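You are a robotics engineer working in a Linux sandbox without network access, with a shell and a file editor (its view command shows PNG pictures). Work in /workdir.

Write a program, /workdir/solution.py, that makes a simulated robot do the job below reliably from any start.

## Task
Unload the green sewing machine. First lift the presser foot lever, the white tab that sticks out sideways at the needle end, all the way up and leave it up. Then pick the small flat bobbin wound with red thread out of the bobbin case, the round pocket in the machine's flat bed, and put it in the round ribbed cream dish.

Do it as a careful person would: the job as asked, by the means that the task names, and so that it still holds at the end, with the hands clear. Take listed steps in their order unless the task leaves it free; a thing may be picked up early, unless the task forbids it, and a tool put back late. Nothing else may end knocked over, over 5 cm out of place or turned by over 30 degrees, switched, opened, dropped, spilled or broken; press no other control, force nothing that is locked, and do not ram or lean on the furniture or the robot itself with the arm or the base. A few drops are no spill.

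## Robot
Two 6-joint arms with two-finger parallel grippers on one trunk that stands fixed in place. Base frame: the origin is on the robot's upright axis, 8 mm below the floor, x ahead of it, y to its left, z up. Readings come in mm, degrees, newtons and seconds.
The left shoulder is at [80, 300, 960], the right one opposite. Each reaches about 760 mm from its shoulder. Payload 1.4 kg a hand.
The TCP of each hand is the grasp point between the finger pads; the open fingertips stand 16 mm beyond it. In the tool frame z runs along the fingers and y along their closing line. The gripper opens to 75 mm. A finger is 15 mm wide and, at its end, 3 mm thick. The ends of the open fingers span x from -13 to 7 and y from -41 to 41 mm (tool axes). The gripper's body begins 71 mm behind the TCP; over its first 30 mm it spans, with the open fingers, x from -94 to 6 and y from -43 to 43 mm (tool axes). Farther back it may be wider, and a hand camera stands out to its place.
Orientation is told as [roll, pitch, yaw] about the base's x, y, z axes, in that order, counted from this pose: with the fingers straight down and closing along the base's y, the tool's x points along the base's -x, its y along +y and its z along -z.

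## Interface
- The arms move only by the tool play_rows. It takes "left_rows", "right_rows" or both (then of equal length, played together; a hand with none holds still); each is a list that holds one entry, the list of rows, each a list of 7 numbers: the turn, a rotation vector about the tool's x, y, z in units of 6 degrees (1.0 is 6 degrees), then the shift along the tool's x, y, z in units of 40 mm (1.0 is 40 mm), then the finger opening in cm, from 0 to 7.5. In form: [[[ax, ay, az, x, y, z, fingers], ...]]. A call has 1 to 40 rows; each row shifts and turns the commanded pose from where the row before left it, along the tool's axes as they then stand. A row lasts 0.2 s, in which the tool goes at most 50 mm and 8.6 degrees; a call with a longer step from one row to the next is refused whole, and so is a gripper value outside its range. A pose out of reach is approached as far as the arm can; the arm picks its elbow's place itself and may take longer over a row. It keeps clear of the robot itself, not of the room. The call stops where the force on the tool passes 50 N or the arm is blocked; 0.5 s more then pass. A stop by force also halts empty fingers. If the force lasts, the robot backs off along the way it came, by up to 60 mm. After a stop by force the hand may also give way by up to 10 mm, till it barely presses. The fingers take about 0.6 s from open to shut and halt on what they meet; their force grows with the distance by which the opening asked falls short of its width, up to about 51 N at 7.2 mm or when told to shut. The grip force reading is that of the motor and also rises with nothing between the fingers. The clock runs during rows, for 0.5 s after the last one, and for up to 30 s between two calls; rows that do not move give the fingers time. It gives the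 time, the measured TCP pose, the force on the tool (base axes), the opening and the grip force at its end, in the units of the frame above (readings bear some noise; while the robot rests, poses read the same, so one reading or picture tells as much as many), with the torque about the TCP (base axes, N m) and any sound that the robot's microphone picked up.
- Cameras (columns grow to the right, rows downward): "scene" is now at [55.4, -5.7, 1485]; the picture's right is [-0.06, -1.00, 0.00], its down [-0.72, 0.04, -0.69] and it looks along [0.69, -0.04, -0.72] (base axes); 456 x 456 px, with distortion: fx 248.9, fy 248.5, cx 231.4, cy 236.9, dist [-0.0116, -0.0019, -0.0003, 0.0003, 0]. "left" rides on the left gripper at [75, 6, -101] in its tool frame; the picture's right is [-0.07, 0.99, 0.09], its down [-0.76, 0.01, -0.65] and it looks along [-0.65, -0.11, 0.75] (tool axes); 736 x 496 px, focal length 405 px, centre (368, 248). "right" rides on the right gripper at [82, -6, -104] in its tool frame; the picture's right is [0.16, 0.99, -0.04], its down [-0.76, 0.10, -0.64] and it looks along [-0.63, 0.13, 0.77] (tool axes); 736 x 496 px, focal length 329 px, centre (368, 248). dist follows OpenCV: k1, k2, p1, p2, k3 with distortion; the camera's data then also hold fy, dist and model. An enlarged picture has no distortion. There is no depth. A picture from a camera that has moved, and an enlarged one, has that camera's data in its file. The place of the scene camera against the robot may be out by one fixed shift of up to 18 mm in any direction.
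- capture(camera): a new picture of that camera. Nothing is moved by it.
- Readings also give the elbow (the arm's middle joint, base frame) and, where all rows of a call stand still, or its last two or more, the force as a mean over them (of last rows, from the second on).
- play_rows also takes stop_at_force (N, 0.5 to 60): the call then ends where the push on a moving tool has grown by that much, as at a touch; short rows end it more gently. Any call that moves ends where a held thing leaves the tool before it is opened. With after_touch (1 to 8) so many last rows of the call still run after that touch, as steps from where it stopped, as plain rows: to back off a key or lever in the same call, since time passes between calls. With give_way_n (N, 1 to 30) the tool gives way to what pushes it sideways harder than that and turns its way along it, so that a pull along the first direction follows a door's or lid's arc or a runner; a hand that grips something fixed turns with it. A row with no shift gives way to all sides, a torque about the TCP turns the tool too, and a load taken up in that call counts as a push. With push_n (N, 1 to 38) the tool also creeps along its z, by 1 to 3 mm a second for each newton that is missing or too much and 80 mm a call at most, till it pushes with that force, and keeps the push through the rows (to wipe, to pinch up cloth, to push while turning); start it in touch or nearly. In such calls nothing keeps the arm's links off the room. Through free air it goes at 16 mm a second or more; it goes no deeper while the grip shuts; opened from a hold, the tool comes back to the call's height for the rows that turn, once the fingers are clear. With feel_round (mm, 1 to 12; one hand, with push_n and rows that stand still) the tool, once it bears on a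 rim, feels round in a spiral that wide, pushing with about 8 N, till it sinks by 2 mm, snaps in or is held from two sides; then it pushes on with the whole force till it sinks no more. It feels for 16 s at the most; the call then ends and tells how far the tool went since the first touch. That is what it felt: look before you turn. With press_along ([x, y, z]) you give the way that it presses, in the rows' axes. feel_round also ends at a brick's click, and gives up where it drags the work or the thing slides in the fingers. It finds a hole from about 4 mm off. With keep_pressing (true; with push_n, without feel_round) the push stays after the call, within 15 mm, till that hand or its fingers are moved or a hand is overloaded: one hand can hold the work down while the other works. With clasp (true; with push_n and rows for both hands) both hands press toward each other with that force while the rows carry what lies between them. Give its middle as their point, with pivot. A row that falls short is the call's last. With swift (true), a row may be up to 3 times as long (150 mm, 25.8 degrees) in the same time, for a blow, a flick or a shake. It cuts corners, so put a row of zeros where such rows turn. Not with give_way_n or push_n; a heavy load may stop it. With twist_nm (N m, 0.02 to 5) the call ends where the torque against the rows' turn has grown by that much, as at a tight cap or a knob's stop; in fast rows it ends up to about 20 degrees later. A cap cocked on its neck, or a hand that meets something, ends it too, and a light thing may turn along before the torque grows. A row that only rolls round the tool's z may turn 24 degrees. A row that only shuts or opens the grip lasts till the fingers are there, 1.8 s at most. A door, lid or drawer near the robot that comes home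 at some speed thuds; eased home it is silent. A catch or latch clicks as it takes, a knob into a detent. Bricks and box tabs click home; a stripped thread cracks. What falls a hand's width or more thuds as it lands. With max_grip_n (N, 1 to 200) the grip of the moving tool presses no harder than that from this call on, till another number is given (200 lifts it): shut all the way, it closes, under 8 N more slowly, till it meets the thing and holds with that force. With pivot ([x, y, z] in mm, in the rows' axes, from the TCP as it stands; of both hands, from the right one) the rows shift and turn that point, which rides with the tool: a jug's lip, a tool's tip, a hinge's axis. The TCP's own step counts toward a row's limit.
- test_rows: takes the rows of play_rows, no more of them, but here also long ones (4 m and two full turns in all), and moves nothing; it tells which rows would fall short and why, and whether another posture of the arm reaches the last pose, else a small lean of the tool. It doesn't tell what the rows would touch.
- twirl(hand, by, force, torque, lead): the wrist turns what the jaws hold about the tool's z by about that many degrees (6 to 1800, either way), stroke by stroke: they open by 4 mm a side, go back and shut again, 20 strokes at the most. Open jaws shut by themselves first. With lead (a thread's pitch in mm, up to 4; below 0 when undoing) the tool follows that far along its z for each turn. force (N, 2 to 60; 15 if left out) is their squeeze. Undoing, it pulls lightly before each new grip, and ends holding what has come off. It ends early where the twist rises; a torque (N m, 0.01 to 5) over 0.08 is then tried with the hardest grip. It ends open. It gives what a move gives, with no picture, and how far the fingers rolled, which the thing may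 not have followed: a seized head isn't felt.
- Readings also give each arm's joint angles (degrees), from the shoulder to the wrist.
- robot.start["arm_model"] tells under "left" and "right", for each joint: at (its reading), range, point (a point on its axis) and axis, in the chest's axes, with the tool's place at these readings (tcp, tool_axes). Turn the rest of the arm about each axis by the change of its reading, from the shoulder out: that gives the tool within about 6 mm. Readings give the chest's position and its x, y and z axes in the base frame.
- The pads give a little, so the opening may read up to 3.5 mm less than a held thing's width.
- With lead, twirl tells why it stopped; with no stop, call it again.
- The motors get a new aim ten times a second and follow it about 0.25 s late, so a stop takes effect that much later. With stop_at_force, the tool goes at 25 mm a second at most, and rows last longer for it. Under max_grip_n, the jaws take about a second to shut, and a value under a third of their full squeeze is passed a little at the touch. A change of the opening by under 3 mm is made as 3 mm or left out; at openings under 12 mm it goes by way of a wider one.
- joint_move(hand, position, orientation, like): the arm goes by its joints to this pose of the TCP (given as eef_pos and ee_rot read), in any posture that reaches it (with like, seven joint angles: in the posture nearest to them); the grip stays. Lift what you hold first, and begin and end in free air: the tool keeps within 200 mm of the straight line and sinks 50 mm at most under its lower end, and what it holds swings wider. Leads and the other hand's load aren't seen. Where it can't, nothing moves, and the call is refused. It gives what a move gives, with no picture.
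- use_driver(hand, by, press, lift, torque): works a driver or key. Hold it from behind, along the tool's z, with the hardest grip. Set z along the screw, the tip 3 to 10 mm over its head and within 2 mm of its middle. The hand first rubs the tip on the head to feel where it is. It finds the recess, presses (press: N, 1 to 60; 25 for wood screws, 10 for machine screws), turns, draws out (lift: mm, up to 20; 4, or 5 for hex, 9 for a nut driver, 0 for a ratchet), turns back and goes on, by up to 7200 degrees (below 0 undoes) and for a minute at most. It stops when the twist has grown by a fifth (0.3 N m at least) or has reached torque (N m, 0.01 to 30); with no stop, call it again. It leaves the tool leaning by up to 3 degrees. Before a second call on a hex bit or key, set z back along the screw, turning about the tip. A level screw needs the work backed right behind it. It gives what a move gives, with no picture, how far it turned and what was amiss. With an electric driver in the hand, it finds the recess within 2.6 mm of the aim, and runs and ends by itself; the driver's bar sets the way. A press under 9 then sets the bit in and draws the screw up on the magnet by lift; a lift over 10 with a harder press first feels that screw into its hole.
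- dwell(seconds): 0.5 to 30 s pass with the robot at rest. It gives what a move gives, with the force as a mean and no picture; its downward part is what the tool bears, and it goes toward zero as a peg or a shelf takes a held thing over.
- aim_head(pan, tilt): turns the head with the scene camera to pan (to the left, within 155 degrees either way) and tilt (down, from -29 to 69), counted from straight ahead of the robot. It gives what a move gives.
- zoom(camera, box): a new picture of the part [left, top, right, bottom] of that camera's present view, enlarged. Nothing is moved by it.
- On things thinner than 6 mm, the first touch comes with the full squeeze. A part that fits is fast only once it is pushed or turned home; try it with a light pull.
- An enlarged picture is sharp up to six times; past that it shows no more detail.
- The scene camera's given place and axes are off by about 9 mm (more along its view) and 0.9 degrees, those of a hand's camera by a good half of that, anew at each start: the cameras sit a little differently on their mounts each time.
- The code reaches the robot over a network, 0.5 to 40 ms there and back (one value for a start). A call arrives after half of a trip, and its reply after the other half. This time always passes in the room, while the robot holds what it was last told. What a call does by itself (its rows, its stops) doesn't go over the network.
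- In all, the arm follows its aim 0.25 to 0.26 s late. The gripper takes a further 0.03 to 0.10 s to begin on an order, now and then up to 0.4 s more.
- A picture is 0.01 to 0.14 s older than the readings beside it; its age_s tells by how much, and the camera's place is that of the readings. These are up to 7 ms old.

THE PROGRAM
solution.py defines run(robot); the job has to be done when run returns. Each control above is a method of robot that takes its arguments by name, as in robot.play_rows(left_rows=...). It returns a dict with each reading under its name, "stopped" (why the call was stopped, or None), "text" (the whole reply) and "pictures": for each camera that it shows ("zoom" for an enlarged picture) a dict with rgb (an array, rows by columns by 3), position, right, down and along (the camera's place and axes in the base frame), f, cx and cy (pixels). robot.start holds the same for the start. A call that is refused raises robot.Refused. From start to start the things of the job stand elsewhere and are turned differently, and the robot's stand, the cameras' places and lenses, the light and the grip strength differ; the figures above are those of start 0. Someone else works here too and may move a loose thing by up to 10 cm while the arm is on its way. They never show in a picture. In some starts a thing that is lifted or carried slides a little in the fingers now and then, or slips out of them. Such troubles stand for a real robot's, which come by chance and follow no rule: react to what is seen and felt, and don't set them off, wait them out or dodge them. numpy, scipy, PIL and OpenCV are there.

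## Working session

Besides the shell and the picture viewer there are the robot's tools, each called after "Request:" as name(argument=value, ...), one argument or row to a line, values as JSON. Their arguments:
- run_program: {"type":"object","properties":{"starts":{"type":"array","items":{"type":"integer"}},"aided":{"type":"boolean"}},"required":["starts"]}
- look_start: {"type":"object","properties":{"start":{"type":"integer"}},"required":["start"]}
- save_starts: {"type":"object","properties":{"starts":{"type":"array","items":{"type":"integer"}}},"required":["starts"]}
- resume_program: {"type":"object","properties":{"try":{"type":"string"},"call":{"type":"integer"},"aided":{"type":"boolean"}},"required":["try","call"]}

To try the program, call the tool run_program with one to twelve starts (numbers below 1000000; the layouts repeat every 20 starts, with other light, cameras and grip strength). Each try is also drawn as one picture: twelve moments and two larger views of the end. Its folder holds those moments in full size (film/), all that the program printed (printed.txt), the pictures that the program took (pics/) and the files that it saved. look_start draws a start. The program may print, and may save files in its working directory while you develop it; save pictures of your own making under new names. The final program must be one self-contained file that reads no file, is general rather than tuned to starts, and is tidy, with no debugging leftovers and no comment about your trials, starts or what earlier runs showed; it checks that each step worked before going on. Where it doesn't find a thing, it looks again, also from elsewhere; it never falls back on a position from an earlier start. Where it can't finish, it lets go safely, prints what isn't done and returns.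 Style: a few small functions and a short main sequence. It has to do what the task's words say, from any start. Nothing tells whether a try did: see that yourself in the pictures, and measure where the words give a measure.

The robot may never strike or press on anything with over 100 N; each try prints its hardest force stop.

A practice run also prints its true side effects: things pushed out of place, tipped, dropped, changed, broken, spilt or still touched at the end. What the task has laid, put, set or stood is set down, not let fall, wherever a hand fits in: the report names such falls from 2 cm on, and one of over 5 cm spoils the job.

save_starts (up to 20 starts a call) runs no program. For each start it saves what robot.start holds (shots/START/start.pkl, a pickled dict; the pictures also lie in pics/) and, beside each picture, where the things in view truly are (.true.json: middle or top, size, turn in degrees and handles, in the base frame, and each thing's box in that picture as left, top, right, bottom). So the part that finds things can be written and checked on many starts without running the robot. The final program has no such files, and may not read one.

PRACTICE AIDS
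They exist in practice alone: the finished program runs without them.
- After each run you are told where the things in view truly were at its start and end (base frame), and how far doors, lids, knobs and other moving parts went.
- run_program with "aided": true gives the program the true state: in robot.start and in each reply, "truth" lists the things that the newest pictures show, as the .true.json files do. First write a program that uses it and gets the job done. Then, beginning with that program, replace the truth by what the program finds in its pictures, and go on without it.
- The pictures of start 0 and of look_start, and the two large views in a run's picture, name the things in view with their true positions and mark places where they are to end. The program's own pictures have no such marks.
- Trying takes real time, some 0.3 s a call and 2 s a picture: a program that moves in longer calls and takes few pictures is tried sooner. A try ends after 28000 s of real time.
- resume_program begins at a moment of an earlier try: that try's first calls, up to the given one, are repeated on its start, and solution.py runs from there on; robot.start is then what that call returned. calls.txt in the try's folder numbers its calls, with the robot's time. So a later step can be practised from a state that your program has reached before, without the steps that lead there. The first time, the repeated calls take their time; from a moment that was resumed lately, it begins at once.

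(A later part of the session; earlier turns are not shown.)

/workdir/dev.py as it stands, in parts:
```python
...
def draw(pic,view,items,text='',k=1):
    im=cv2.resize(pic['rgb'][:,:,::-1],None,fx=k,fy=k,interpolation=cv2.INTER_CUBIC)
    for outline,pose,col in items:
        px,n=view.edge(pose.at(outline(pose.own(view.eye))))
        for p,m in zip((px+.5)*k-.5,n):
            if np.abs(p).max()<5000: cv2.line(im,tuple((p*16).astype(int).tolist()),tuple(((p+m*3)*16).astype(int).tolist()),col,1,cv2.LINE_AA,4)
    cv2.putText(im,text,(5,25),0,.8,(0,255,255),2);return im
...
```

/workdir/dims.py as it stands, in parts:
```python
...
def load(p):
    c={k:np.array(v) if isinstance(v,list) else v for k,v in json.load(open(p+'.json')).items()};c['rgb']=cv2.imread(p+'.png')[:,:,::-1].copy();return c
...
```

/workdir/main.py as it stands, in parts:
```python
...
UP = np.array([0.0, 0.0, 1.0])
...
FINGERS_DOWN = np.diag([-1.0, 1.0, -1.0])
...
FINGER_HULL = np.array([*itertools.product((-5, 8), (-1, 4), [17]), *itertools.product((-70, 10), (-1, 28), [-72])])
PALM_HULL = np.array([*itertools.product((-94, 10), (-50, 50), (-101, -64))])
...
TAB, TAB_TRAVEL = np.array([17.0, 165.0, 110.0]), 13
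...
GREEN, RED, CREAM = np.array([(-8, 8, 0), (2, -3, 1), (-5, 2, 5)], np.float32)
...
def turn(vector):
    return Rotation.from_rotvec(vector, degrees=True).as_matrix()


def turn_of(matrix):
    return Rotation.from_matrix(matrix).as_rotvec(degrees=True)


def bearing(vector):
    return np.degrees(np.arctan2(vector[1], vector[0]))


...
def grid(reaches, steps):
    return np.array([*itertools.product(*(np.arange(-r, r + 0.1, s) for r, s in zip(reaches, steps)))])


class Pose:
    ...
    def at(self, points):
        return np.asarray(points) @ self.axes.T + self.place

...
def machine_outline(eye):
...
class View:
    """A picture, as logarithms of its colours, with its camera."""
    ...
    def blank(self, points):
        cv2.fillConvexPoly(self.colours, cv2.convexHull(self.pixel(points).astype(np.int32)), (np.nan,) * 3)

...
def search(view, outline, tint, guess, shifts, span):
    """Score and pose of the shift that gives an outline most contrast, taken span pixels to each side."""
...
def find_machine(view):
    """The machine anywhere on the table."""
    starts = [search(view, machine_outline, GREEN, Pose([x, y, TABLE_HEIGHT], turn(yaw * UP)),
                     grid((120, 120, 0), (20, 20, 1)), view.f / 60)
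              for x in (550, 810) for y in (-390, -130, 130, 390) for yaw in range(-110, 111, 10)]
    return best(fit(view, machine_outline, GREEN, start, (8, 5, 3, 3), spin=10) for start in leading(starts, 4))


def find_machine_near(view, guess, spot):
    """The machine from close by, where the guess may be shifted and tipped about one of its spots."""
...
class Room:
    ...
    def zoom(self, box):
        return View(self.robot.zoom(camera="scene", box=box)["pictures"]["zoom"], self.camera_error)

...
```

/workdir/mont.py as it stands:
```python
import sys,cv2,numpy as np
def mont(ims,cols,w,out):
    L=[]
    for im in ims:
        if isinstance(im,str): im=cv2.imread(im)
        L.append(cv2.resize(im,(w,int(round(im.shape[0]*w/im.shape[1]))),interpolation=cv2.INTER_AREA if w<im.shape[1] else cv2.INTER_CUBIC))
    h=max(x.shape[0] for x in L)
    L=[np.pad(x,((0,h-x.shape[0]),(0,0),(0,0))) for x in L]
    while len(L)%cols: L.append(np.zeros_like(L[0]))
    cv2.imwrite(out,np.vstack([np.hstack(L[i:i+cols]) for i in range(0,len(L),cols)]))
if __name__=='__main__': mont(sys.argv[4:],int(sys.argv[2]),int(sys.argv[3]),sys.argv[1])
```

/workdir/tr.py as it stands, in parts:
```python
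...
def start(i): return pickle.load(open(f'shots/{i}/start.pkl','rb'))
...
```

Request:
run_program(
  starts=[200,201,202,203,204,205,206,207,208,209],
)

```text
start 200: the program ran to its end; ended at 85 s after 63 calls; force stops 0; side effects: none; picture: runs/025_start200/film.png
truly, at the start (base frame, mm): presser foot lever middle [781.0, -22.0, 888.0], slid to 13.2 (shut 0.0, open 13.0); wound bobbin middle [671.0, -158.0, 848.0], turned 92.0 degrees; ramekin middle [530.0, -101.0, 811.0], turned 142.0 degrees; empty bobbin middle [549.0, -473.0, 794.0], turned -88.0 degrees; sewing machine switch middle [636.0, -314.0, 806.0], slid to -0.0 (shut 0.0, open 22.0); full bobbin middle [551.0, -523.0, 794.0], turned -88.0 degrees; thread spool middle [630.0, -504.0, 810.0], turned -88.0 degrees; stiff leather strap middle [660.0, 144.0, 789.0], turned -63.0 degrees; stitch length dial middle [733.0, -305.0, 913.0], turned to 0.0 degrees (shut 0.0, open 120.0); thread spool middle [632.0, -549.0, 810.0], turned -88.0 degrees; sewing run key middle [737.0, -135.0, 1008.0], slid to -0.0 (shut 0.0, open 3.0); sewing machine middle [772.0, -164.0, 924.0], turned -88.0 degrees; hand wheel middle [800.0, -365.0, 993.0], turned to -0.0 degrees (shut 0.0, open 360.0)
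truly, at the end (base frame, mm): presser foot lever middle [781.0, -22.0, 901.0], slid to 0.0 (shut 0.0, open 13.0); wound bobbin middle [523.0, -101.0, 802.0], turned 103.0 degrees; ramekin middle [530.0, -101.0, 811.0], turned 142.0 degrees; empty bobbin middle [549.0, -473.0, 794.0], turned -88.0 degrees; sewing machine switch middle [636.0, -314.0, 806.0], slid to -0.0 (shut 0.0, open 22.0); full bobbin middle [551.0, -523.0, 794.0], turned -88.0 degrees; thread spool middle [628.0, -459.0, 810.0], turned -88.0 degrees; thread spool middle [630.0, -504.0, 810.0], turned -88.0 degrees; stiff leather strap middle [660.0, 144.0, 789.0], turned -63.0 degrees; stitch length dial middle [733.0, -305.0, 913.0], turned to 0.0 degrees (shut 0.0, open 120.0); thread spool middle [632.0, -549.0, 810.0], turned -88.0 degrees; sewing run key middle [737.0, -135.0, 1008.0], slid to -0.0 (shut 0.0, open 3.0); sewing machine middle [772.0, -164.0, 924.0], turned -88.0 degrees; hand wheel middle [800.0, -365.0, 993.0], turned to -0.0 degrees (shut 0.0, open 360.0); needle bar middle [763.0, -60.0, 902.0], slid to -0.0 (shut 0.0, open 19.0)
truly, parts that move: presser foot lever slides from 0 (shut) to 13 (open) mm: 13.2 at the start, 0 to 13.2 on the way, 0 at the end; sewing machine switch slides from 0 (shut) to 22 (open) mm: -0 at the start, -0 to -0 on the way, -0 at the end; stitch length dial turns from 0 (shut) to 120 (open) degrees: 0 at the start, 0 to 0 on the way, 0 at the end; sewing run key slides from 0 (shut) to 3 (open) mm: -0 at the start, -0 to -0 on the way, -0 at the end; hand wheel turns from 0 (shut) to 360 (open) degrees: -0 at the start, -0 to -0 on the way, -0 at the end; bobbin winder switch slides from 0 (shut) to 22 (open) mm: 0 at the start, 0 to 0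 on the way, 0 at the end; needle bar slides from 0 (shut) to 19 (open) mm: -0 at the start, -0 to -0 on the way, -0 at the end; left craft sideboard door turns from 0 (shut) to 100 (open) degrees: 0 at the start, 0 to 0 on the way, 0 at the end

start 201: the program ran to its end; ended at 92 s after 66 calls; force stops 0; side effects: none; picture: runs/025_start201/film.png
truly, at the start (base frame, mm): presser foot lever middle [467.0, 459.0, 874.0], slid to 13.2 (shut 0.0, open 13.0); wound bobbin middle [583.0, 330.0, 834.0], turned 173.0 degrees; ramekin middle [505.0, 205.0, 797.0], turned -121.0 degrees; stiff leather strap middle [259.0, 371.0, 775.0], turned -38.0 degrees; sewing machine middle [605.0, 428.0, 910.0], turned -7.0 degrees; potted money plant middle [286.0, 626.0, 899.0], turned -7.0 degrees; stitch length dial middle [739.0, 367.0, 899.0], turned to 0.0 degrees (shut 0.0, open 120.0); sewing machine switch middle [732.0, 270.0, 792.0], slid to -0.0 (shut 0.0, open 22.0); hand wheel middle [808.0, 424.0, 979.0], turned to -0.0 degrees (shut 0.0, open 360.0)
truly, at the end (base frame, mm): presser foot lever middle [467.0, 459.0, 887.0], slid to 0.0 (shut 0.0, open 13.0); wound bobbin middle [504.0, 205.0, 788.0], turned 165.0 degrees; ramekin middle [505.0, 205.0, 797.0], turned -121.0 degrees; stiff leather strap middle [259.0, 371.0, 775.0], turned -38.0 degrees; potted money plant middle [286.0, 626.0, 899.0], turned -7.0 degrees; sewing run key middle [571.0, 398.0, 994.0], slid to -0.0 (shut 0.0, open 3.0); sewing machine middle [605.0, 428.0, 910.0], turned -7.0 degrees; book middle [-31.0, 669.0, 761.0], turned -8.0 degrees; book middle [-33.0, 669.0, 724.0], turned -7.0 degrees
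truly, parts that move: presser foot lever slides from 0 (shut) to 13 (open) mm: 13.2 at the start, -0 to 13.2 on the way, 0 at the end; stitch length dial turns from 0 (shut) to 120 (open) degrees: 0 at the start, 0 to 0 on the way, 0 at the end; sewing machine switch slides from 0 (shut) to 22 (open) mm: -0 at the start, -0 to -0 on the way, -0 at the end; hand wheel turns from 0 (shut) to 360 (open) degrees: -0 at the start, -0 to -0 on the way, -0 at the end; needle bar slides from 0 (shut) to 19 (open) mm: -0 at the start, -0 to -0 on the way, -0 at the end; bobbin winder switch slides from 0 (shut) to 22 (open) mm: 0 at the start, 0 to 0 on the way, 0 at the end; sewing run key slides from 0 (shut) to 3 (open) mm: -0 at the start, -0 to -0 on the way, -0 at the end; left craft sideboard door turns from 0 (shut) to 100 (open) degrees: 0 at the start, 0 to 0 on the way, 0 at the end

start 202: the program ran to its end; ended at 98 s after 73 calls; force stops 0; side effects: none; picture: runs/025_start202/film.png
truly, at the start (base frame, mm): presser foot lever middle [456.0, 456.0, 873.0], slid to 13.2 (shut 0.0, open 13.0); wound bobbin middle [580.0, 334.0, 833.0], turned 177.0 degrees; ramekin middle [516.0, 189.0, 797.0], turned 12.0 degrees; needle bar middle [492.0, 434.0, 887.0], slid to -0.0 (shut 0.0, open 19.0); stiff leather strap middle [289.0, 371.0, 775.0], turned -50.0 degrees; sewing machine middle [596.0, 433.0, 909.0], turned -3.0 degrees; potted money plant middle [266.0, 612.0, 898.0], turned -3.0 degrees; sewing machine switch middle [732.0, 283.0, 791.0], slid to -0.0 (shut 0.0, open 22.0); hand wheel middle [799.0, 441.0, 978.0], turned to -0.0 degrees (shut 0.0, open 360.0)
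truly, at the end (base frame, mm): presser foot lever middle [456.0, 456.0, 886.0], slid to 0.0 (shut 0.0, open 13.0); wound bobbin middle [521.0, 185.0, 787.0], turned 167.0 degrees; ramekin middle [516.0, 189.0, 797.0], turned 12.0 degrees; stiff leather strap middle [289.0, 371.0, 775.0], turned -50.0 degrees; potted money plant middle [266.0, 612.0, 898.0], turned -3.0 degrees; sewing run key middle [564.0, 401.0, 993.0], slid to -0.0 (shut 0.0, open 3.0); sewing machine middle [596.0, 433.0, 909.0], turned -3.0 degrees; book middle [-54.0, 636.0, 754.0], turned -5.0 degrees; book middle [-55.0, 636.0, 720.0], turned -3.0 degrees
truly, parts that move: presser foot lever slides from 0 (shut) to 13 (open) mm: 13.2 at the start, -0 to 13.2 on the way, 0 at the end; needle bar slides from 0 (shut) to 19 (open) mm: -0 at the start, -0 to -0 on the way, -0 at the end; sewing machine switch slides from 0 (shut) to 22 (open) mm: -0 at the start, -0 to -0 on the way, -0 at the end; hand wheel turns from 0 (shut) to 360 (open) degrees: -0 at the start, -0 to -0 on the way, -0 at the end; stitch length dial turns from 0 (shut) to 120 (open) degrees: 0 at the start, 0 to 0 on the way, 0 at the end; bobbin winder switch slides from 0 (shut) to 22 (open) mm: 0 at the start, 0 to 0 on the way, 0 at the end; sewing run key slides from 0 (shut) to 3 (open) mm: -0 at the start, -0 to -0 on the way, -0 at the end; left craft sideboard door turns from 0 (shut) to 100 (open) degrees: 18.2 at the start, 18.2 to 18.2 on the way, 18.2 at the end

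start 203: the program ran to its end; ended at 83 s after 63 calls; force stops 0; side effects: none; picture: runs/025_start203/film.png
truly, at the start (base frame, mm): presser foot lever middle [779.0, 2.0, 888.0], slid to 13.2 (shut 0.0, open 13.0); wound bobbin middle [660.0, -125.0, 848.0], turned 88.0 degrees; ramekin middle [526.0, -46.0, 810.0], turned -4.0 degrees; empty bobbin middle [516.0, -431.0, 793.0], turned -92.0 degrees; full bobbin middle [514.0, -481.0, 793.0], turned -92.0 degrees; sewing machine switch middle [614.0, -279.0, 805.0], slid to -0.0 (shut 0.0, open 22.0); thread spool middle [594.0, -468.0, 810.0], turned -92.0 degrees; thread spool middle [593.0, -513.0, 810.0], turned -92.0 degrees; stitch length dial middle [712.0, -277.0, 912.0], turned to 0.0 degrees (shut 0.0, open 120.0); stiff leather strap middle [681.0, 179.0, 789.0], turned -146.0 degrees; hand wheel middle [774.0, -341.0, 992.0], turned to -0.0 degrees (shut 0.0, open 360.0); sewing machine middle [760.0, -139.0, 923.0], turned -92.0 degrees; sewing run key middle [727.0, -107.0, 1007.0], slid to -0.0 (shut 0.0, open 3.0); top craft sideboard drawer middle [618.0, -594.0, 655.0], slid to 0.0 (shut 0.0, open 359.0); craft paint pot middle [587.0, -204.0, 498.0], turned -138.0 degrees
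truly, at the end (base frame, mm): presser foot lever middle [781.0, 1.0, 901.0], slid to 0.0 (shut 0.0, open 13.0); wound bobbin middle [531.0, -43.0, 801.0], turned 104.0 degrees; ramekin middle [526.0, -46.0, 810.0], turned -4.0 degrees; empty bobbin middle [516.0, -431.0, 793.0], turned -92.0 degrees; full bobbin middle [514.0, -481.0, 793.0], turned -92.0 degrees; thread spool middle [596.0, -424.0, 810.0], turned -92.0 degrees; thread spool middle [594.0, -468.0, 810.0], turned -92.0 degrees; thread spool middle [593.0, -513.0, 810.0], turned -92.0 degrees; stitch length dial middle [712.0, -277.0, 912.0], turned to 0.0 degrees (shut 0.0, open 120.0); stiff leather strap middle [681.0, 179.0, 789.0], turned -146.0 degrees; hand wheel middle [774.0, -342.0, 992.0], turned to 0.0 degrees (shut 0.0, open 360.0); sewing machine middle [761.0, -139.0, 923.0], turned -92.0 degrees; sewing run key middle [729.0, -108.0, 1007.0], slid to -0.0 (shut 0.0, open 3.0); top craft sideboard drawer middle [618.0, -594.0, 655.0], slid to 0.0 (shut 0.0, open 359.0); craft paint pot middle [587.0, -204.0, 498.0], turned -138.0 degrees; needle bar middle [760.0, -35.0, 901.0], slid to -0.0 (shut 0.0, open 19.0)
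truly, parts that move: presser foot lever slides from 0 (shut) to 13 (open) mm: 13.2 at the start, 0 to 13.2 on the way, 0 at the end; sewing machine switch slides from 0 (shut) to 22 (open) mm: -0 at the start, -0 to -0 on the way, -0 at the end; stitch length dial turns from 0 (shut) to 120 (open) degrees: 0 at the start, 0 to 0 on the way, 0 at the end; hand wheel turns from 0 (shut) to 360 (open) degrees: -0 at the start, -0 to -0 on the way, 0 at the end; sewing run key slides from 0 (shut) to 3 (open) mm: -0 at the start, -0 to -0 on the way, -0 at the end; top craft sideboard drawer slides from 0 (shut) to 359 (open) mm: 0 at the start, 0 to 0 on the way, 0 at the end; bobbin winder switch slides from 0 (shut) to 22 (open) mm: 0 at the start, 0 to 0 on the way, 0 at the end; needle bar slides from 0 (shut) to 19 (open) mm: -0 at the start, -0 to -0 on the way, -0 at the end

start 204: the program ran to its end; ended at 79 s after 60 calls; force stops 0; side effects: none; picture: runs/025_start204/film.png
truly, at the start (base frame, mm): presser foot lever middle [656.0, -58.0, 888.0], slid to 13.2 (shut 0.0, open 13.0); wound bobbin middle [655.0, -232.0, 848.0], turned 131.0 degrees; ramekin middle [470.0, -205.0, 811.0], turned -180.0 degrees; book middle [314.0, 520.0, 1065.0], turned -49.0 degrees; stiff leather strap middle [457.0, -59.0, 789.0], turned -54.0 degrees; book middle [430.0, 430.0, 1262.0], turned -48.0 degrees; book middle [429.0, 432.0, 1291.0], turned -52.0 degrees; book middle [428.0, 433.0, 770.0], turned -50.0 degrees; needle bar middle [665.0, -99.0, 901.0], slid to -0.0 (shut 0.0, open 19.0); sewing run key middle [692.0, -173.0, 1008.0], slid to -0.0 (shut 0.0, open 3.0); sewing machine switch middle [726.0, -376.0, 806.0],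 slid to -0.0 (shut 0.0, open 22.0); book middle [427.0, 434.0, 736.0], turned -49.0 degrees; book middle [428.0, 433.0, 709.0], turned -50.0 degrees; sewing machine middle [737.0, -174.0, 924.0], turned -49.0 degrees; potted money plant middle [616.0, 210.0, 913.0], turned 8.0 degrees; book middle [426.0, 434.0, 682.0], turned -49.0 degrees
truly, at the end (base frame, mm): presser foot lever middle [660.0, -56.0, 901.0], slid to 0.0 (shut 0.0, open 13.0); wound bobbin middle [518.0, -220.0, 802.0], turned 125.0 degrees; ramekin middle [523.0, -218.0, 811.0], turned -180.0 degrees; book middle [314.0, 520.0, 1065.0], turned -49.0 degrees; stiff leather strap middle [457.0, -59.0, 789.0], turned -54.0 degrees; book middle [430.0, 430.0, 1262.0], turned -48.0 degrees; book middle [429.0, 432.0, 1291.0], turned -52.0 degrees; book middle [428.0, 433.0, 770.0], turned -50.0 degrees; needle bar middle [669.0, -97.0, 901.0], slid to -0.0 (shut 0.0, open 19.0); sewing run key middle [695.0, -172.0, 1008.0], slid to -0.0 (shut 0.0, open 3.0); book middle [427.0, 434.0, 736.0], turned -49.0 degrees; book middle [428.0, 433.0, 709.0], turned -50.0 degrees; sewing machine middle [740.0, -173.0, 924.0], turned -50.0 degrees; potted money plant middle [616.0, 210.0, 913.0], turned 8.0 degrees; book middle [426.0, 434.0, 682.0], turned -49.0 degrees; stitch length dial middle [797.0, -308.0, 913.0], turned to 0.0 degrees (shut 0.0, open 120.0)
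truly, parts that move: presser foot lever slides from 0 (shut) to 13 (open) mm: 13.2 at the start, -0 to 13.2 on the way, 0 at the end; needle bar slides from 0 (shut) to 19 (open) mm: -0 at the start, -0 to -0 on the way, -0 at the end; sewing run key slides from 0 (shut) to 3 (open) mm: -0 at the start, -0 to -0 on the way, -0 at the end; sewing machine switch slides from 0 (shut) to 22 (open) mm: -0 at the start, -0 to -0 on the way, -0 at the end; bobbin winder switch slides from 0 (shut) to 22 (open) mm: 0 at the start, 0 to 0 on the way, 0 at the end; stitch length dial turns from 0 (shut) to 120 (open) degrees: 0 at the start, 0 to 0 on the way, 0 at the end; hand wheel turns from 0 (shut) to 360 (open) degrees: -0 at the start, -0 to -0 on the way, -0 at the end

start 205: the program ran to its end; ended at 87 s after 61 calls; force stops 0; side effects: none; picture: runs/025_start205/film.png
truly, at the start (base frame, mm): presser foot lever middle [713.0, 9.0, 884.0], slid to 13.2 (shut 0.0, open 13.0); wound bobbin middle [720.0, -165.0, 844.0], turned 134.0 degrees; ramekin middle [439.0, -99.0, 806.0], turned -154.0 degrees; book middle [463.0, 488.0, 775.0], turned -48.0 degrees; book middle [462.0, 489.0, 738.0], turned -46.0 degrees; book middle [463.0, 488.0, 710.0], turned -48.0 degrees; book middle [345.0, 570.0, 1051.0], turned -46.0 degrees; book middle [461.0, 490.0, 680.0], turned -46.0 degrees; stiff leather strap middle [502.0, 50.0, 785.0], turned -65.0 degrees; potted money plant middle [673.0, 287.0, 909.0], turned 5.0 degrees; sewing machine switch middle [797.0, -306.0, 802.0], slid to -0.0 (shut 0.0, open 22.0); sewing run key middle [754.0, -105.0, 1004.0], slid to -0.0 (shut 0.0, open 3.0); book middle [466.0, 486.0, 1258.0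], turned -45.0 degrees
truly, at the end (base frame, mm): presser foot lever middle [713.0, 9.0, 897.0], slid to 0.0 (shut 0.0, open 13.0); wound bobbin middle [433.0, -102.0, 798.0], turned 149.0 degrees; ramekin middle [440.0, -99.0, 806.0], turned -154.0 degrees; book middle [463.0, 488.0, 775.0], turned -48.0 degrees; book middle [462.0, 489.0, 738.0], turned -46.0 degrees; book middle [463.0, 488.0, 710.0], turned -48.0 degrees; book middle [345.0, 570.0, 1051.0], turned -46.0 degrees; book middle [461.0, 490.0, 680.0], turned -46.0 degrees; stiff leather strap middle [502.0, 50.0, 785.0], turned -65.0 degrees; potted money plant middle [673.0, 287.0, 909.0], turned 5.0 degrees; sewing run key middle [754.0, -105.0, 1004.0], slid to -0.0 (shut 0.0, open 3.0); book middle [466.0, 486.0, 1258.0], turned -45.0 degrees
truly, parts that move: presser foot lever slides from 0 (shut) to 13 (open) mm: 13.2 at the start, -0 to 13.2 on the way, 0 at the end; sewing machine switch slides from 0 (shut) to 22 (open) mm: -0 at the start, -0 to -0 on the way, -0 at the end; sewing run key slides from 0 (shut) to 3 (open) mm: -0 at the start, -0 to -0 on the way, -0 at the end; needle bar slides from 0 (shut) to 19 (open) mm: -0 at the start, -0 to -0 on the way, -0 at the end; stitch length dial turns from 0 (shut) to 120 (open) degrees: 0 at the start, 0 to 0 on the way, 0 at the end; hand wheel turns from 0 (shut) to 360 (open) degrees: -0 at the start, -0 to -0 on the way, -0 at the end; bobbin winder switch slides from 0 (shut) to 22 (open) mm: 0 at the start, 0 to 0 on the way, 0 at the end; left craft sideboard door turns from 0 (shut) to 100 (open) degrees: 11.4 at the start, 11.4 to 11.4 on the way, 11.4 at the end

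start 206: the program ran to its end; ended at 110 s after 81 calls; force stops 0; side effects: none; picture: runs/025_start206/film.png
truly, at the start (base frame, mm): presser foot lever middle [561.0, 475.0, 889.0], slid to 13.2 (shut 0.0, open 13.0); wound bobbin middle [681.0, 348.0, 849.0], turned 175.0 degrees; ramekin middle [464.0, 224.0, 812.0], turned -153.0 degrees; stiff leather strap middle [391.0, 370.0, 791.0], turned 2.0 degrees; needle bar middle [596.0, 452.0, 903.0], slid to -0.0 (shut 0.0, open 19.0); potted money plant middle [413.0, 629.0, 914.0], turned 10.0 degrees; sewing run key middle [667.0, 416.0, 1009.0], slid to -0.0 (shut 0.0, open 3.0); sewing machine middle [700.0, 447.0, 925.0], turned -5.0 degrees; stitch length dial middle [835.0, 390.0, 914.0], turned to 0.0 degrees (shut 0.0, open 120.0)
truly, at the end (base frame, mm): presser foot lever middle [561.0, 475.0, 902.0], slid to 0.0 (shut 0.0, open 13.0); wound bobbin middle [461.0, 225.0, 803.0], turned 144.0 degrees; ramekin middle [465.0, 223.0, 812.0], turned -153.0 degrees; stiff leather strap middle [391.0, 370.0, 791.0], turned 2.0 degrees; potted money plant middle [413.0, 629.0, 914.0], turned 10.0 degrees; book middle [58.0, 673.0, 777.0], turned -7.0 degrees; book middle [57.0, 673.0, 740.0], turned -5.0 degrees; book middle [58.0, 673.0, 712.0], turned -7.0 degrees; book middle [56.0, 673.0, 684.0], turned -5.0 degrees; sewing run key middle [667.0, 416.0, 1009.0], slid to -0.0 (shut 0.0, open 3.0)
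truly, parts that move: presser foot lever slides from 0 (shut) to 13 (open) mm: 13.2 at the start, 0 to 13.2 on the way, 0 at the end; needle bar slides from 0 (shut) to 19 (open) mm: -0 at the start, -0 to -0 on the way, -0 at the end; sewing run key slides from 0 (shut) to 3 (open) mm: -0 at the start, -0 to -0 on the way, -0 at the end; stitch length dial turns from 0 (shut) to 120 (open) degrees: 0 at the start, 0 to 0 on the way, 0 at the end; sewing machine switch slides from 0 (shut) to 22 (open) mm: -0 at the start, -0 to -0 on the way, -0 at the end; hand wheel turns from 0 (shut) to 360 (open) degrees: -0 at the start, -0 to -0 on the way, -0 at the end; bobbin winder switch slides from 0 (shut) to 22 (open) mm: 0 at the start, 0 to 0 on the way, 0 at the end; left craft sideboard door turns from 0 (shut) to 100 (open) degrees: 15.3 at the start, 15.3 to 15.3 on the way, 15.3 at the end
Trouble: the needle end was not found

start 207: the program ran to its end; ended at 351 s after 256 calls; force stops 0; side effects: none; picture: runs/025_start207/film.png
truly, at the start (base frame, mm): presser foot lever middle [729.0, 25.0, 884.0], slid to 13.2 (shut 0.0, open 13.0); ramekin middle [558.0, -185.0, 805.0], turned 160.0 degrees; book middle [455.0, 492.0, 772.0], turned -45.0 degrees; book middle [454.0, 492.0, 735.0], turned -43.0 degrees; stiff leather strap middle [486.0, 97.0, 785.0], turned -38.0 degrees; book middle [455.0, 492.0, 708.0], turned -45.0 degrees; book middle [333.0, 567.0, 1051.0], turned -44.0 degrees; book middle [453.0, 493.0, 679.0], turned -43.0 degrees; potted money plant middle [648.0, 224.0, 909.0], turned -55.0 degrees; sewing machine switch middle [828.0, -285.0, 801.0], slid to -0.0 (shut 0.0, open 22.0); book middle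 [458.0, 489.0, 1258.0], turned -43.0 degrees
truly, at the end (base frame, mm): presser foot lever middle [729.0, 25.0, 897.0], slid to 0.0 (shut 0.0, open 13.0); ramekin middle [558.0, -185.0, 805.0], turned 160.0 degrees; book middle [455.0, 492.0, 772.0], turned -45.0 degrees; book middle [454.0, 492.0, 735.0], turned -43.0 degrees; stiff leather strap middle [486.0, 97.0, 785.0], turned -38.0 degrees; book middle [455.0, 492.0, 708.0], turned -45.0 degrees; book middle [333.0, 567.0, 1051.0], turned -44.0 degrees; book middle [453.0, 493.0, 679.0], turned -43.0 degrees; potted money plant middle [648.0, 224.0, 909.0], turned -55.0 degrees; sewing machine switch middle [828.0, -285.0, 801.0], slid to -0.0 (shut 0.0, open 22.0); book middle [458.0, 489.0, 1258.0], turned -43.0 degrees
truly, parts that move: presser foot lever slides from 0 (shut) to 13 (open) mm: 13.2 at the start, 0 to 13.2 on the way, 0 at the end; sewing machine switch slides from 0 (shut) to 22 (open) mm: -0 at the start, -0 to -0 on the way, -0 at the end; sewing run key slides from 0 (shut) to 3 (open) mm: -0 at the start, -0 to -0 on the way, -0 at the end; stitch length dial turns from 0 (shut) to 120 (open) degrees: 0 at the start, 0 to 0 on the way, 0 at the end; hand wheel turns from 0 (shut) to 360 (open) degrees: -0 at the start, -0 to -0 on the way, -0 at the end; needle bar slides from 0 (shut) to 19 (open) mm: -0 at the start, -0 to -0 on the way, -0 at the end; bobbin winder switch slides from 0 (shut) to 22 (open) mm: 0 at the start, 0 to 0 on the way, 0 at the end; left craft sideboard door turns from 0 (shut) to 100 (open) degrees: 0 at the start, 0 to 0 on the way, 0 at the end
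Trouble: the bobbin is not seen in the dish
Trouble: the bobbin was not found
Trouble: the bobbin was not found
Trouble: the bobbin was not found
Trouble: the bobbin was not found
Trouble: the bobbin was not found
Trouble: the bobbin was not found
Trouble: the bobbin was not found
Not done: the lever is up, but the bobbin is not in the dish.

start 208: the program ran to its end; ended at 87 s after 67 calls; force stops 0; side effects: none; picture: runs/025_start208/film.png
truly, at the start (base frame, mm): presser foot lever middle [693.0, 30.0, 875.0], slid to 13.2 (shut 0.0, open 13.0); wound bobbin middle [692.0, -144.0, 835.0], turned 131.0 degrees; ramekin middle [468.0, -103.0, 799.0], turned 167.0 degrees; stiff leather strap middle [481.0, 87.0, 776.0], turned -56.0 degrees; book middle [464.0, 521.0, 763.0], turned -50.0 degrees; book middle [463.0, 521.0, 727.0], turned -49.0 degrees; book middle [464.0, 520.0, 699.0], turned -50.0 degrees; potted money plant middle [652.0, 289.0, 900.0], turned -44.0 degrees; book middle [463.0, 522.0, 671.0], turned -49.0 degrees; sewing run key middle [729.0, -85.0, 995.0], slid to -0.0 (shut 0.0, open 3.0); needle bar middle [702.0, -11.0, 889.0], slid to -0.0 (shut 0.0, open 19.0); stitch length dial middle [833.0, -220.0, 900.0], turned to 0.0 degrees (shut 0.0, open 120.0); sewing machine middle [774.0, -86.0, 911.0], turned -49.0 degrees
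truly, at the end (base frame, mm): presser foot lever middle [693.0, 31.0, 888.0], slid to 0.0 (shut 0.0, open 13.0); wound bobbin middle [465.0, -102.0, 789.0], turned 139.0 degrees; ramekin middle [470.0, -102.0, 799.0], turned 167.0 degrees; stiff leather strap middle [481.0, 87.0, 776.0], turned -56.0 degrees; book middle [464.0, 521.0, 763.0], turned -50.0 degrees; book middle [463.0, 521.0, 727.0], turned -49.0 degrees; book middle [464.0, 520.0, 699.0], turned -50.0 degrees; potted money plant middle [652.0, 289.0, 900.0], turned -44.0 degrees; book middle [463.0, 522.0, 671.0], turned -49.0 degrees; sewing run key middle [730.0, -85.0, 995.0], slid to -0.0 (shut 0.0, open 3.0); needle bar middle [703.0, -10.0, 889.0], slid to -0.0 (shut 0.0, open 19.0); stitch length dial middle [833.0, -220.0, 900.0], turned to 0.0 degrees (shut 0.0, open 120.0); sewing machine middle [775.0, -85.0, 911.0], turned -49.0 degrees
truly, parts that move: presser foot lever slides from 0 (shut) to 13 (open) mm: 13.2 at the start, -0 to 13.2 on the way, 0 at the end; sewing run key slides from 0 (shut) to 3 (open) mm: -0 at the start, -0 to -0 on the way, -0 at the end; needle bar slides from 0 (shut) to 19 (open) mm: -0 at the start, -0 to -0 on the way, -0 at the end; stitch length dial turns from 0 (shut) to 120 (open) degrees: 0 at the start, 0 to 0 on the way, 0 at the end; sewing machine switch slides from 0 (shut) to 22 (open) mm: -0 at the start, -0 to -0 on the way, -0 at the end; hand wheel turns from 0 (shut) to 360 (open) degrees: -0 at the start, -0 to -0 on the way, -0 at the end; left craft sideboard door turns from 0 (shut) to 100 (open) degrees: 0 at the start, 0 to 0 on the way, 0 at the end

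start 209: the program ran to its end; ended at 97 s after 73 calls; force stops 0; side effects: none; picture: runs/025_start209/film.png
truly, at the start (base frame, mm): presser foot lever middle [715.0, 28.0, 889.0], slid to 13.2 (shut 0.0, open 13.0); wound bobbin middle [735.0, -145.0, 849.0], turned 138.0 degrees; ramekin middle [371.0, -42.0, 810.0], turned -51.0 degrees; stiff leather strap middle [511.0, 27.0, 790.0], turned -59.0 degrees; book middle [430.0, 487.0, 774.0], turned -43.0 degrees; book middle [429.0, 488.0, 739.0], turned -42.0 degrees; potted money plant middle [705.0, 256.0, 914.0], turned -76.0 degrees; book middle [430.0, 487.0, 711.0], turned -43.0 degrees; book middle [429.0, 489.0, 684.0], turned -42.0 degrees; sewing run key middle [765.0, -82.0, 1009.0], slid to -0.0 (shut 0.0, open 3.0)
truly, at the end (base frame, mm): presser foot lever middle [716.0, 28.0, 902.0], slid to 0.0 (shut 0.0, open 13.0); wound bobbin middle [359.0, -53.0, 802.0], turned 164.0 degrees; ramekin middle [371.0, -41.0, 810.0], turned -51.0 degrees; stiff leather strap middle [511.0, 27.0, 790.0], turned -59.0 degrees; book middle [430.0, 487.0, 774.0], turned -43.0 degrees; book middle [429.0, 488.0, 739.0], turned -42.0 degrees; potted money plant middle [705.0, 256.0, 914.0], turned -76.0 degrees; book middle [430.0, 487.0, 711.0], turned -43.0 degrees; book middle [429.0, 489.0, 684.0], turned -42.0 degrees
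truly, parts that move: presser foot lever slides from 0 (shut) to 13 (open) mm: 13.2 at the start, 0 to 13.2 on the way, 0 at the end; sewing run key slides from 0 (shut) to 3 (open) mm: -0 at the start, -0 to -0 on the way, -0 at the end; needle bar slides from 0 (shut) to 19 (open) mm: -0 at the start, -0 to -0 on the way, -0 at the end; sewing machine switch slides from 0 (shut) to 22 (open) mm: -0 at the start, -0 to -0 on the way, -0 at the end; stitch length dial turns from 0 (shut) to 120 (open) degrees: 0 at the start, 0 to 0 on the way, 0 at the end; hand wheel turns from 0 (shut) to 360 (open) degrees: -0 at the start, -0 to -0 on the way, -0 at the end; bobbin winder switch slides from 0 (shut) to 22 (open) mm: 0 at the start, 0 to 0 on the way, 0 at the end; left craft sideboard door turns from 0 (shut) to 100 (open) degrees: 0 at the start, 0 to 0 on the way, 0 at the end
```

```bash
cd /workdir && cat > pm.py <<'E'
import sys,glob,cv2
from mont import mont
r,pat,a,b,cols,w=sys.argv[1:7]
F=sorted(glob.glob(f'{r}/pics/*{pat}.png'))[int(a):int(b)];ims=[]
for f in F:
    im=cv2.imread(f);cv2.putText(im,f.split('/')[-1][:-4],(5,30),0,1,(0,255,255),2);ims.append(im)
mont(ims,int(cols),int(w),sys.argv[7] if len(sys.argv)>7 else 'v/a.png')
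E
python pm.py runs/025_start207 right 8 24 4 440; python pm.py runs/025_start206 left 1 9 4 440 v/b.png
```

```text
(no output)
```

View /workdir/v/a.png

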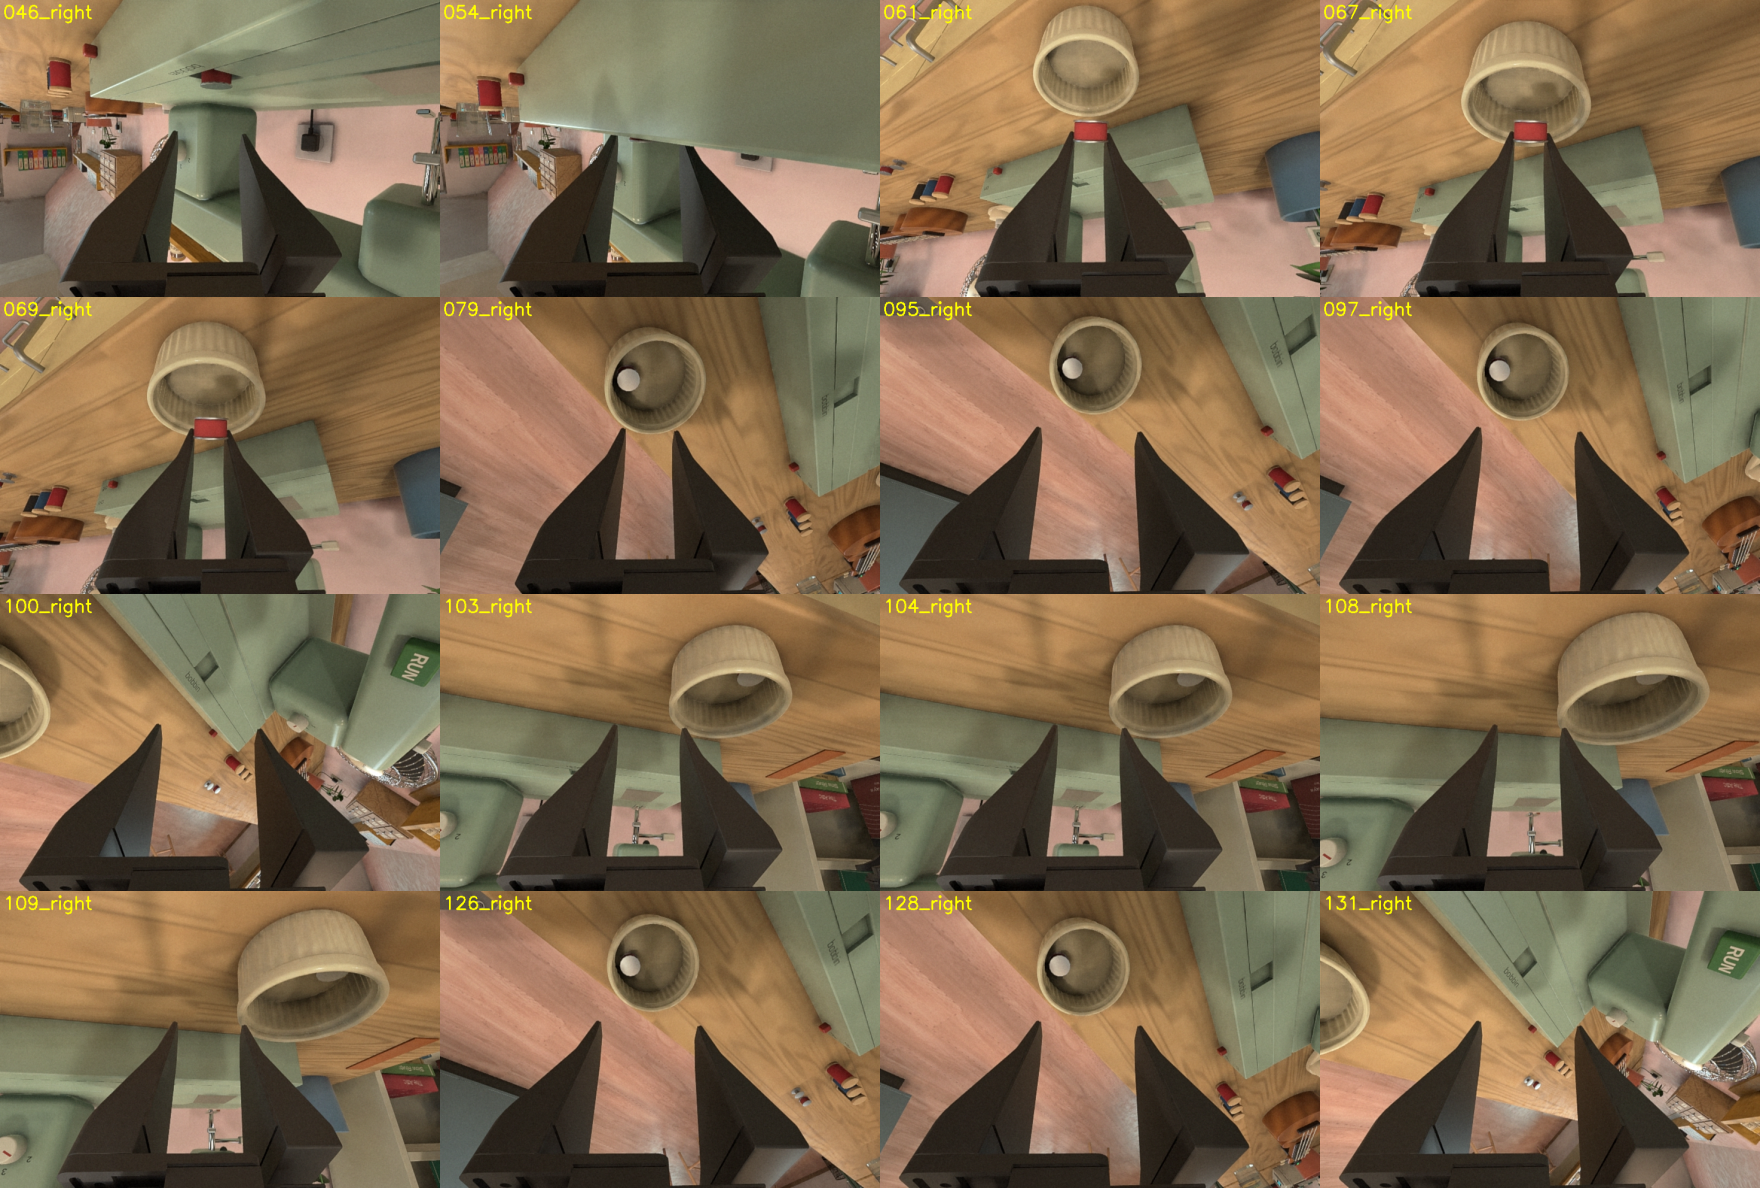

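View /workdir/v/b.png

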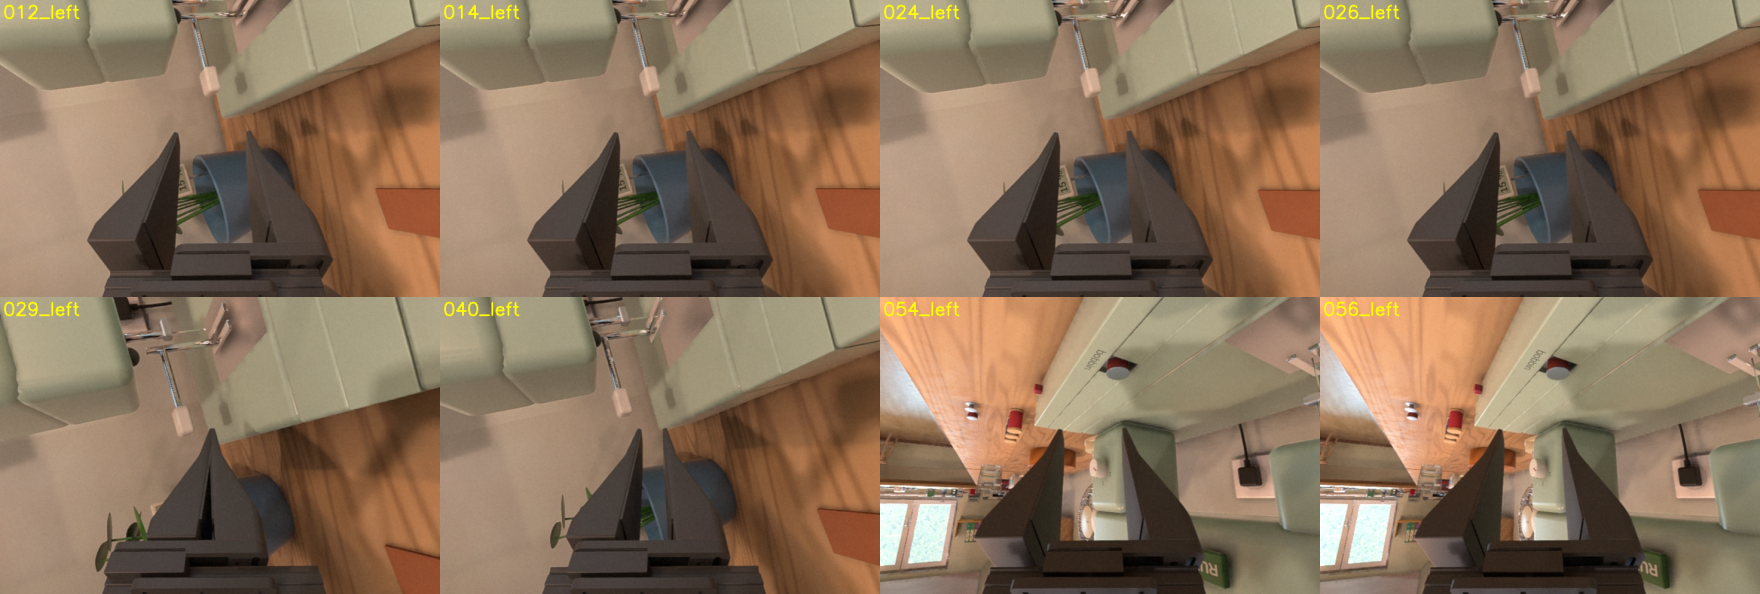

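```bash
cd /workdir && cat >> dev.py <<'E'
import json
def pic(r,name):
    f=glob.glob(f'{r}/pics/{name}*.json')[0];p=json.load(open(f));p['rgb']=cv2.imread(f[:-4]+'png')[:,:,::-1].copy();return p
def handview(r,name,side,width):
    p0=pic(r,'000_'+side);p=pic(r,name+'_'+side);v=View(p);v.pic=p
    st=start(int(r.split('start')[-1])%20);T0=Pose(st[side+'_eef_pos'],Rotation.from_euler('xyz',st[side+'_ee_rot'],degrees=True).as_matrix()@FINGERS_DOWN)
    v0=View(p0);R=v.axes.T@v0.axes;T=Pose(v.eye+R@(T0.place-v0.eye),R@T0.axes);v.tool=T
    f=FINGER_HULL+[0,width/2,0]
    for h in (f,f*[1,-1,1],PALM_HULL): v.blank(T.at(h))
    return v
E
cat > t44.py <<'E'
exec(open('dev.py').read())
r='runs/025_start206'
print([f.split('/')[-1][:-4] for f in sorted(glob.glob(r+'/pics/*.png'))][:26])
Z=[f.split('/')[-1][:-4] for f in sorted(glob.glob(r+'/pics/*zoom.png'))]
s,M=find_machine(View(pic(r,Z[2])));s,M=fit(View(pic(r,Z[3])),machine_outline,GREEN,M,(10,6,4,3),tilt=1,spin=5);print(s,M.place,M.at(TAB))
M=Pose(M.place,turn(bearing(M.axes[:,0])*UP));ims=[]
_f=fit
def fit(*a,**k):
    o=_f(*a,**k);print('   ',round(o[0],2),a[3].place,o[1].place,turn_of(o[1].axes@M.axes.T));return o
for n,w in (('014',46),('026',46)):
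    v=handview(r,n,'left',w);s,m=find_machine_near(v,M,TAB);print(n,s,m.at(TAB))
    ims.append(draw(v.pic,v,[(machine_outline,m,(255,0,255)),(machine_outline,M,(255,255,0))],n))
mont(ims,2,736,'v/a.png')
E
python t44.py
```

```text
['000_left', '000_right', '000_scene', '001_zoom', '002_zoom', '005_zoom', '006_zoom', '007_zoom', '008_zoom', '009_zoom', '012_left', '013_zoom', '014_left', '017_zoom', '018_zoom', '019_zoom', '020_zoom', '021_zoom', '024_left', '025_zoom', '026_left', '029_left', '040_left', '043_zoom', '044_zoom', '045_zoom']
0.8127490039840638 [696.4 460.9 786.4] [533.6 492.  896.7]
    0.44 [549.5 516.3 896.4] [552.3 523.6 887.4] [ 2.8 -3.8 -1. ]
    0.27 [549.5 532.3 880.4] [542.  525.6 883.3] [-2.5 -2.7 -2.3]
    0.2 [541.5 532.3 888.4] [549.1 533.3 891.9] [-0.6 -3.2  0.5]
    0.33 [557.5 516.3 896.4] [555.2 506.3 894.6] [-1.3  3.4  1.7]
    0.34 [549.5 516.3 896.4] [555.  505.7 894.7] [-1.1  3.3  1.8]
    0.45 [549.5 500.3 896.4] [547.8 512.9 889.4] [ 3.2 -5.5 -1.1]
    0.43 [549.5 516.3 880.4] [551.4 495.8 887.7] [ 7.7 -1.6  2.5]
    0.49 [557.5 516.3 896.4] [548.1 499.6 902.1] [ 2.6  3.3 -1.5]
    0.3 [557.5 524.3 888.4] [559.1 514.9 884.9] [5.4 2.4 2.8]
014 0.4916387959866221 [548.1 499.6 902.1]
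    0.44 [549.5 516.3 896.4] [551.8 522.  888.4] [ 2.7 -3.6 -1.1]
    0.41 [549.5 524.3 888.4] [551.1 518.5 885.5] [-2.1 -3.5 -1.9]
    0.43 [541.5 508.3 896.4] [546.2 509.1 891.1] [ 3.1 -5.1 -0.6]
    0.48 [557.5 516.3 896.4] [558.  513.6 891. ] [-2.1  1.3 -1.8]
    0.27 [549.5 532.3 888.4] [553.  512.9 891. ] [-2.2  1.7  1.3]
    0.43 [549.5 532.3 888.4] [552.3 524.1 888. ] [ 2.7 -3.5 -1.1]
    0.42 [549.5 524.3 880.4] [551.6 521.6 888.5] [ 2.9 -3.7 -1.1]
    0.49 [557.5 516.3 896.4] [547.8 498.6 902.1] [ 2.6  3.1 -1.6]
    0.41 [549.5 508.3 896.4] [554.  503.5 888.3] [5.6 0.7 2.2]
026 0.49185667752442996 [547.8 498.6 902.1]
```

View /workdir/v/a.png

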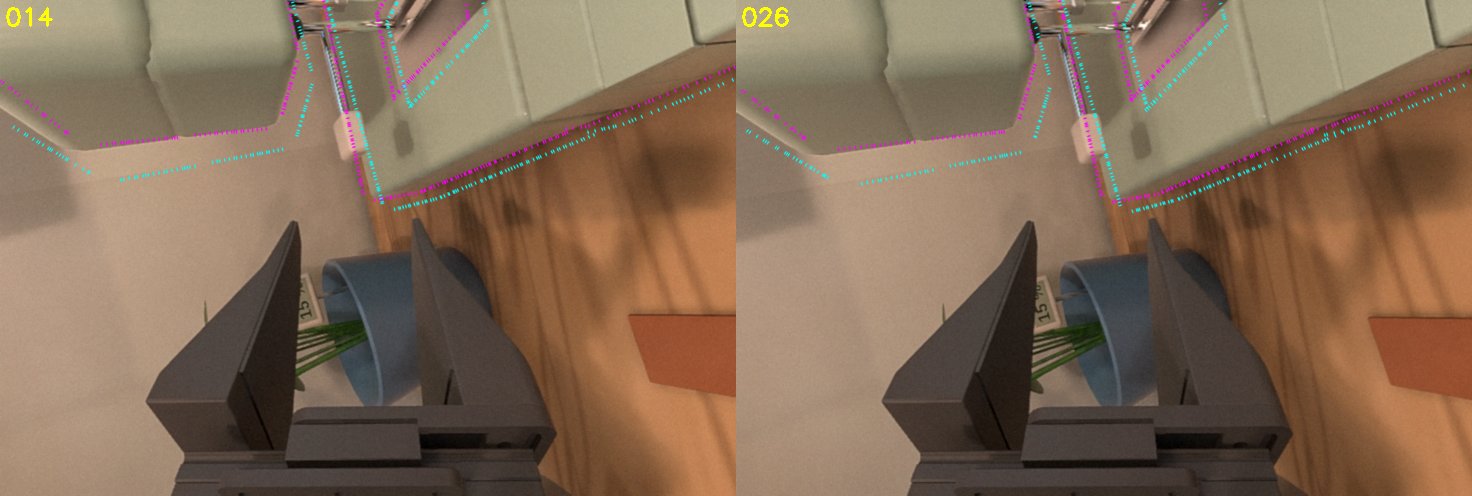

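```bash
cd /workdir && cat > t45.py <<'E'
exec(open('dev.py').read())
r='runs/025_start206'
Z=[f.split('/')[-1][:-4] for f in sorted(glob.glob(r+'/pics/*zoom.png'))]
s,M=find_machine(View(pic(r,Z[2])));s,M=fit(View(pic(r,Z[3])),machine_outline,GREEN,M,(10,6,4,3),tilt=1,spin=5)
M=Pose(M.place,turn(bearing(M.axes[:,0])*UP));ims=[];rng=np.random.default_rng(0)
ol=lambda eye: machine_outline(eye+TAB)-TAB
for n,w in (('014',46),('029',0),('040',14)):
    v=handview(r,n,'left',w);R=[];t=time.time()
    for i in range(30):
        st=search(v,ol,GREEN,Pose(M.at(TAB),turn(rng.uniform(-7,7,3))@M.axes),grid((40,40,40),(8,8,8)),v.f/30)
        R.append((*fit(v,ol,GREEN,st[1],(24,16,12,8,5,3),tilt=6,spin=6),st[0]))
    R.sort(key=lambda x:-x[0]);print(n,(time.time()-t)/30)
    for s,p,c in R[:7]: print('  ',round(s,2),round(c,2),p.place,turn_of(p.axes@M.axes.T))
    ims.append(draw(v.pic,v,[(ol,R[0][1],(255,0,255))],n))
    g=v.colours@GREEN;g=np.nan_to_num(g-np.nanmedian(g));ims.append(cv2.cvtColor(np.uint8((128+50*g).clip(0,255)),cv2.COLOR_GRAY2BGR))
mont(ims[:4],2,736,'v/a.png')
E
python t45.py
```

```text
014 0.09635434945424398
   0.74 0.36 [541.8 482.6 903.9] [ 2.4  1.1 -1.6]
   0.73 0.37 [541.8 482.6 903.9] [ 2.4  1.1 -1.6]
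   0.64 0.34 [537.1 470.2 906.4] [ 5.7 -0.9 -1.2]
   0.52 0.32 [543.1 485.7 902.2] [ 2.4  0.  -3.2]
   0.48 0.3 [545.2 493.9 890.1] [ 5.8 -5.8 -0.6]
   0.47 0.39 [561.7 526.4 880.6] [ 0.8  0.6 -1.3]
   0.46 0.36 [547.1 510.9 889.8] [ 3.2 -5.7 -1. ]
029 0.1015802542368571
   0.67 0.34 [542.1 483.9 905.2] [ 2.8  2.3 -1.4]
   0.66 0.24 [542.1 483.9 905.2] [ 2.8  2.2 -1.4]
   0.66 0.29 [542.2 483.8 905.2] [ 2.8  2.3 -1.3]
   0.65 0.35 [542.1 483.7 905.2] [ 2.8  2.2 -1.4]
   0.65 0.26 [542.1 483.8 905.2] [ 2.7  2.2 -1.3]
   0.65 0.34 [542.2 483.9 905.2] [ 2.8  2.3 -1.4]
   0.65 0.27 [542.1 483.8 905.2] [ 2.8  2.2 -1.4]
040 0.09827821254730225
   0.74 0.35 [542.1 481.6 905.2] [ 2.6  1.2 -1.5]
   0.74 0.32 [542.1 481.6 905.2] [ 2.6  1.2 -1.5]
   0.72 0.36 [543.1 485.  904.9] [ 2.3  1.6 -1.6]
   0.69 0.36 [544.3 488.5 904.5] [ 2.1  2.  -1.6]
   0.62 0.31 [544.9 490.8 904.4] [ 1.9  2.2 -1.6]
   0.49 0.35 [549.5 513.6 902.9] [ 0.   3.3 -1.8]
   0.49 0.28 [539.1 486.2 897.5] [ 2.6 -6.2 -1.2]
```

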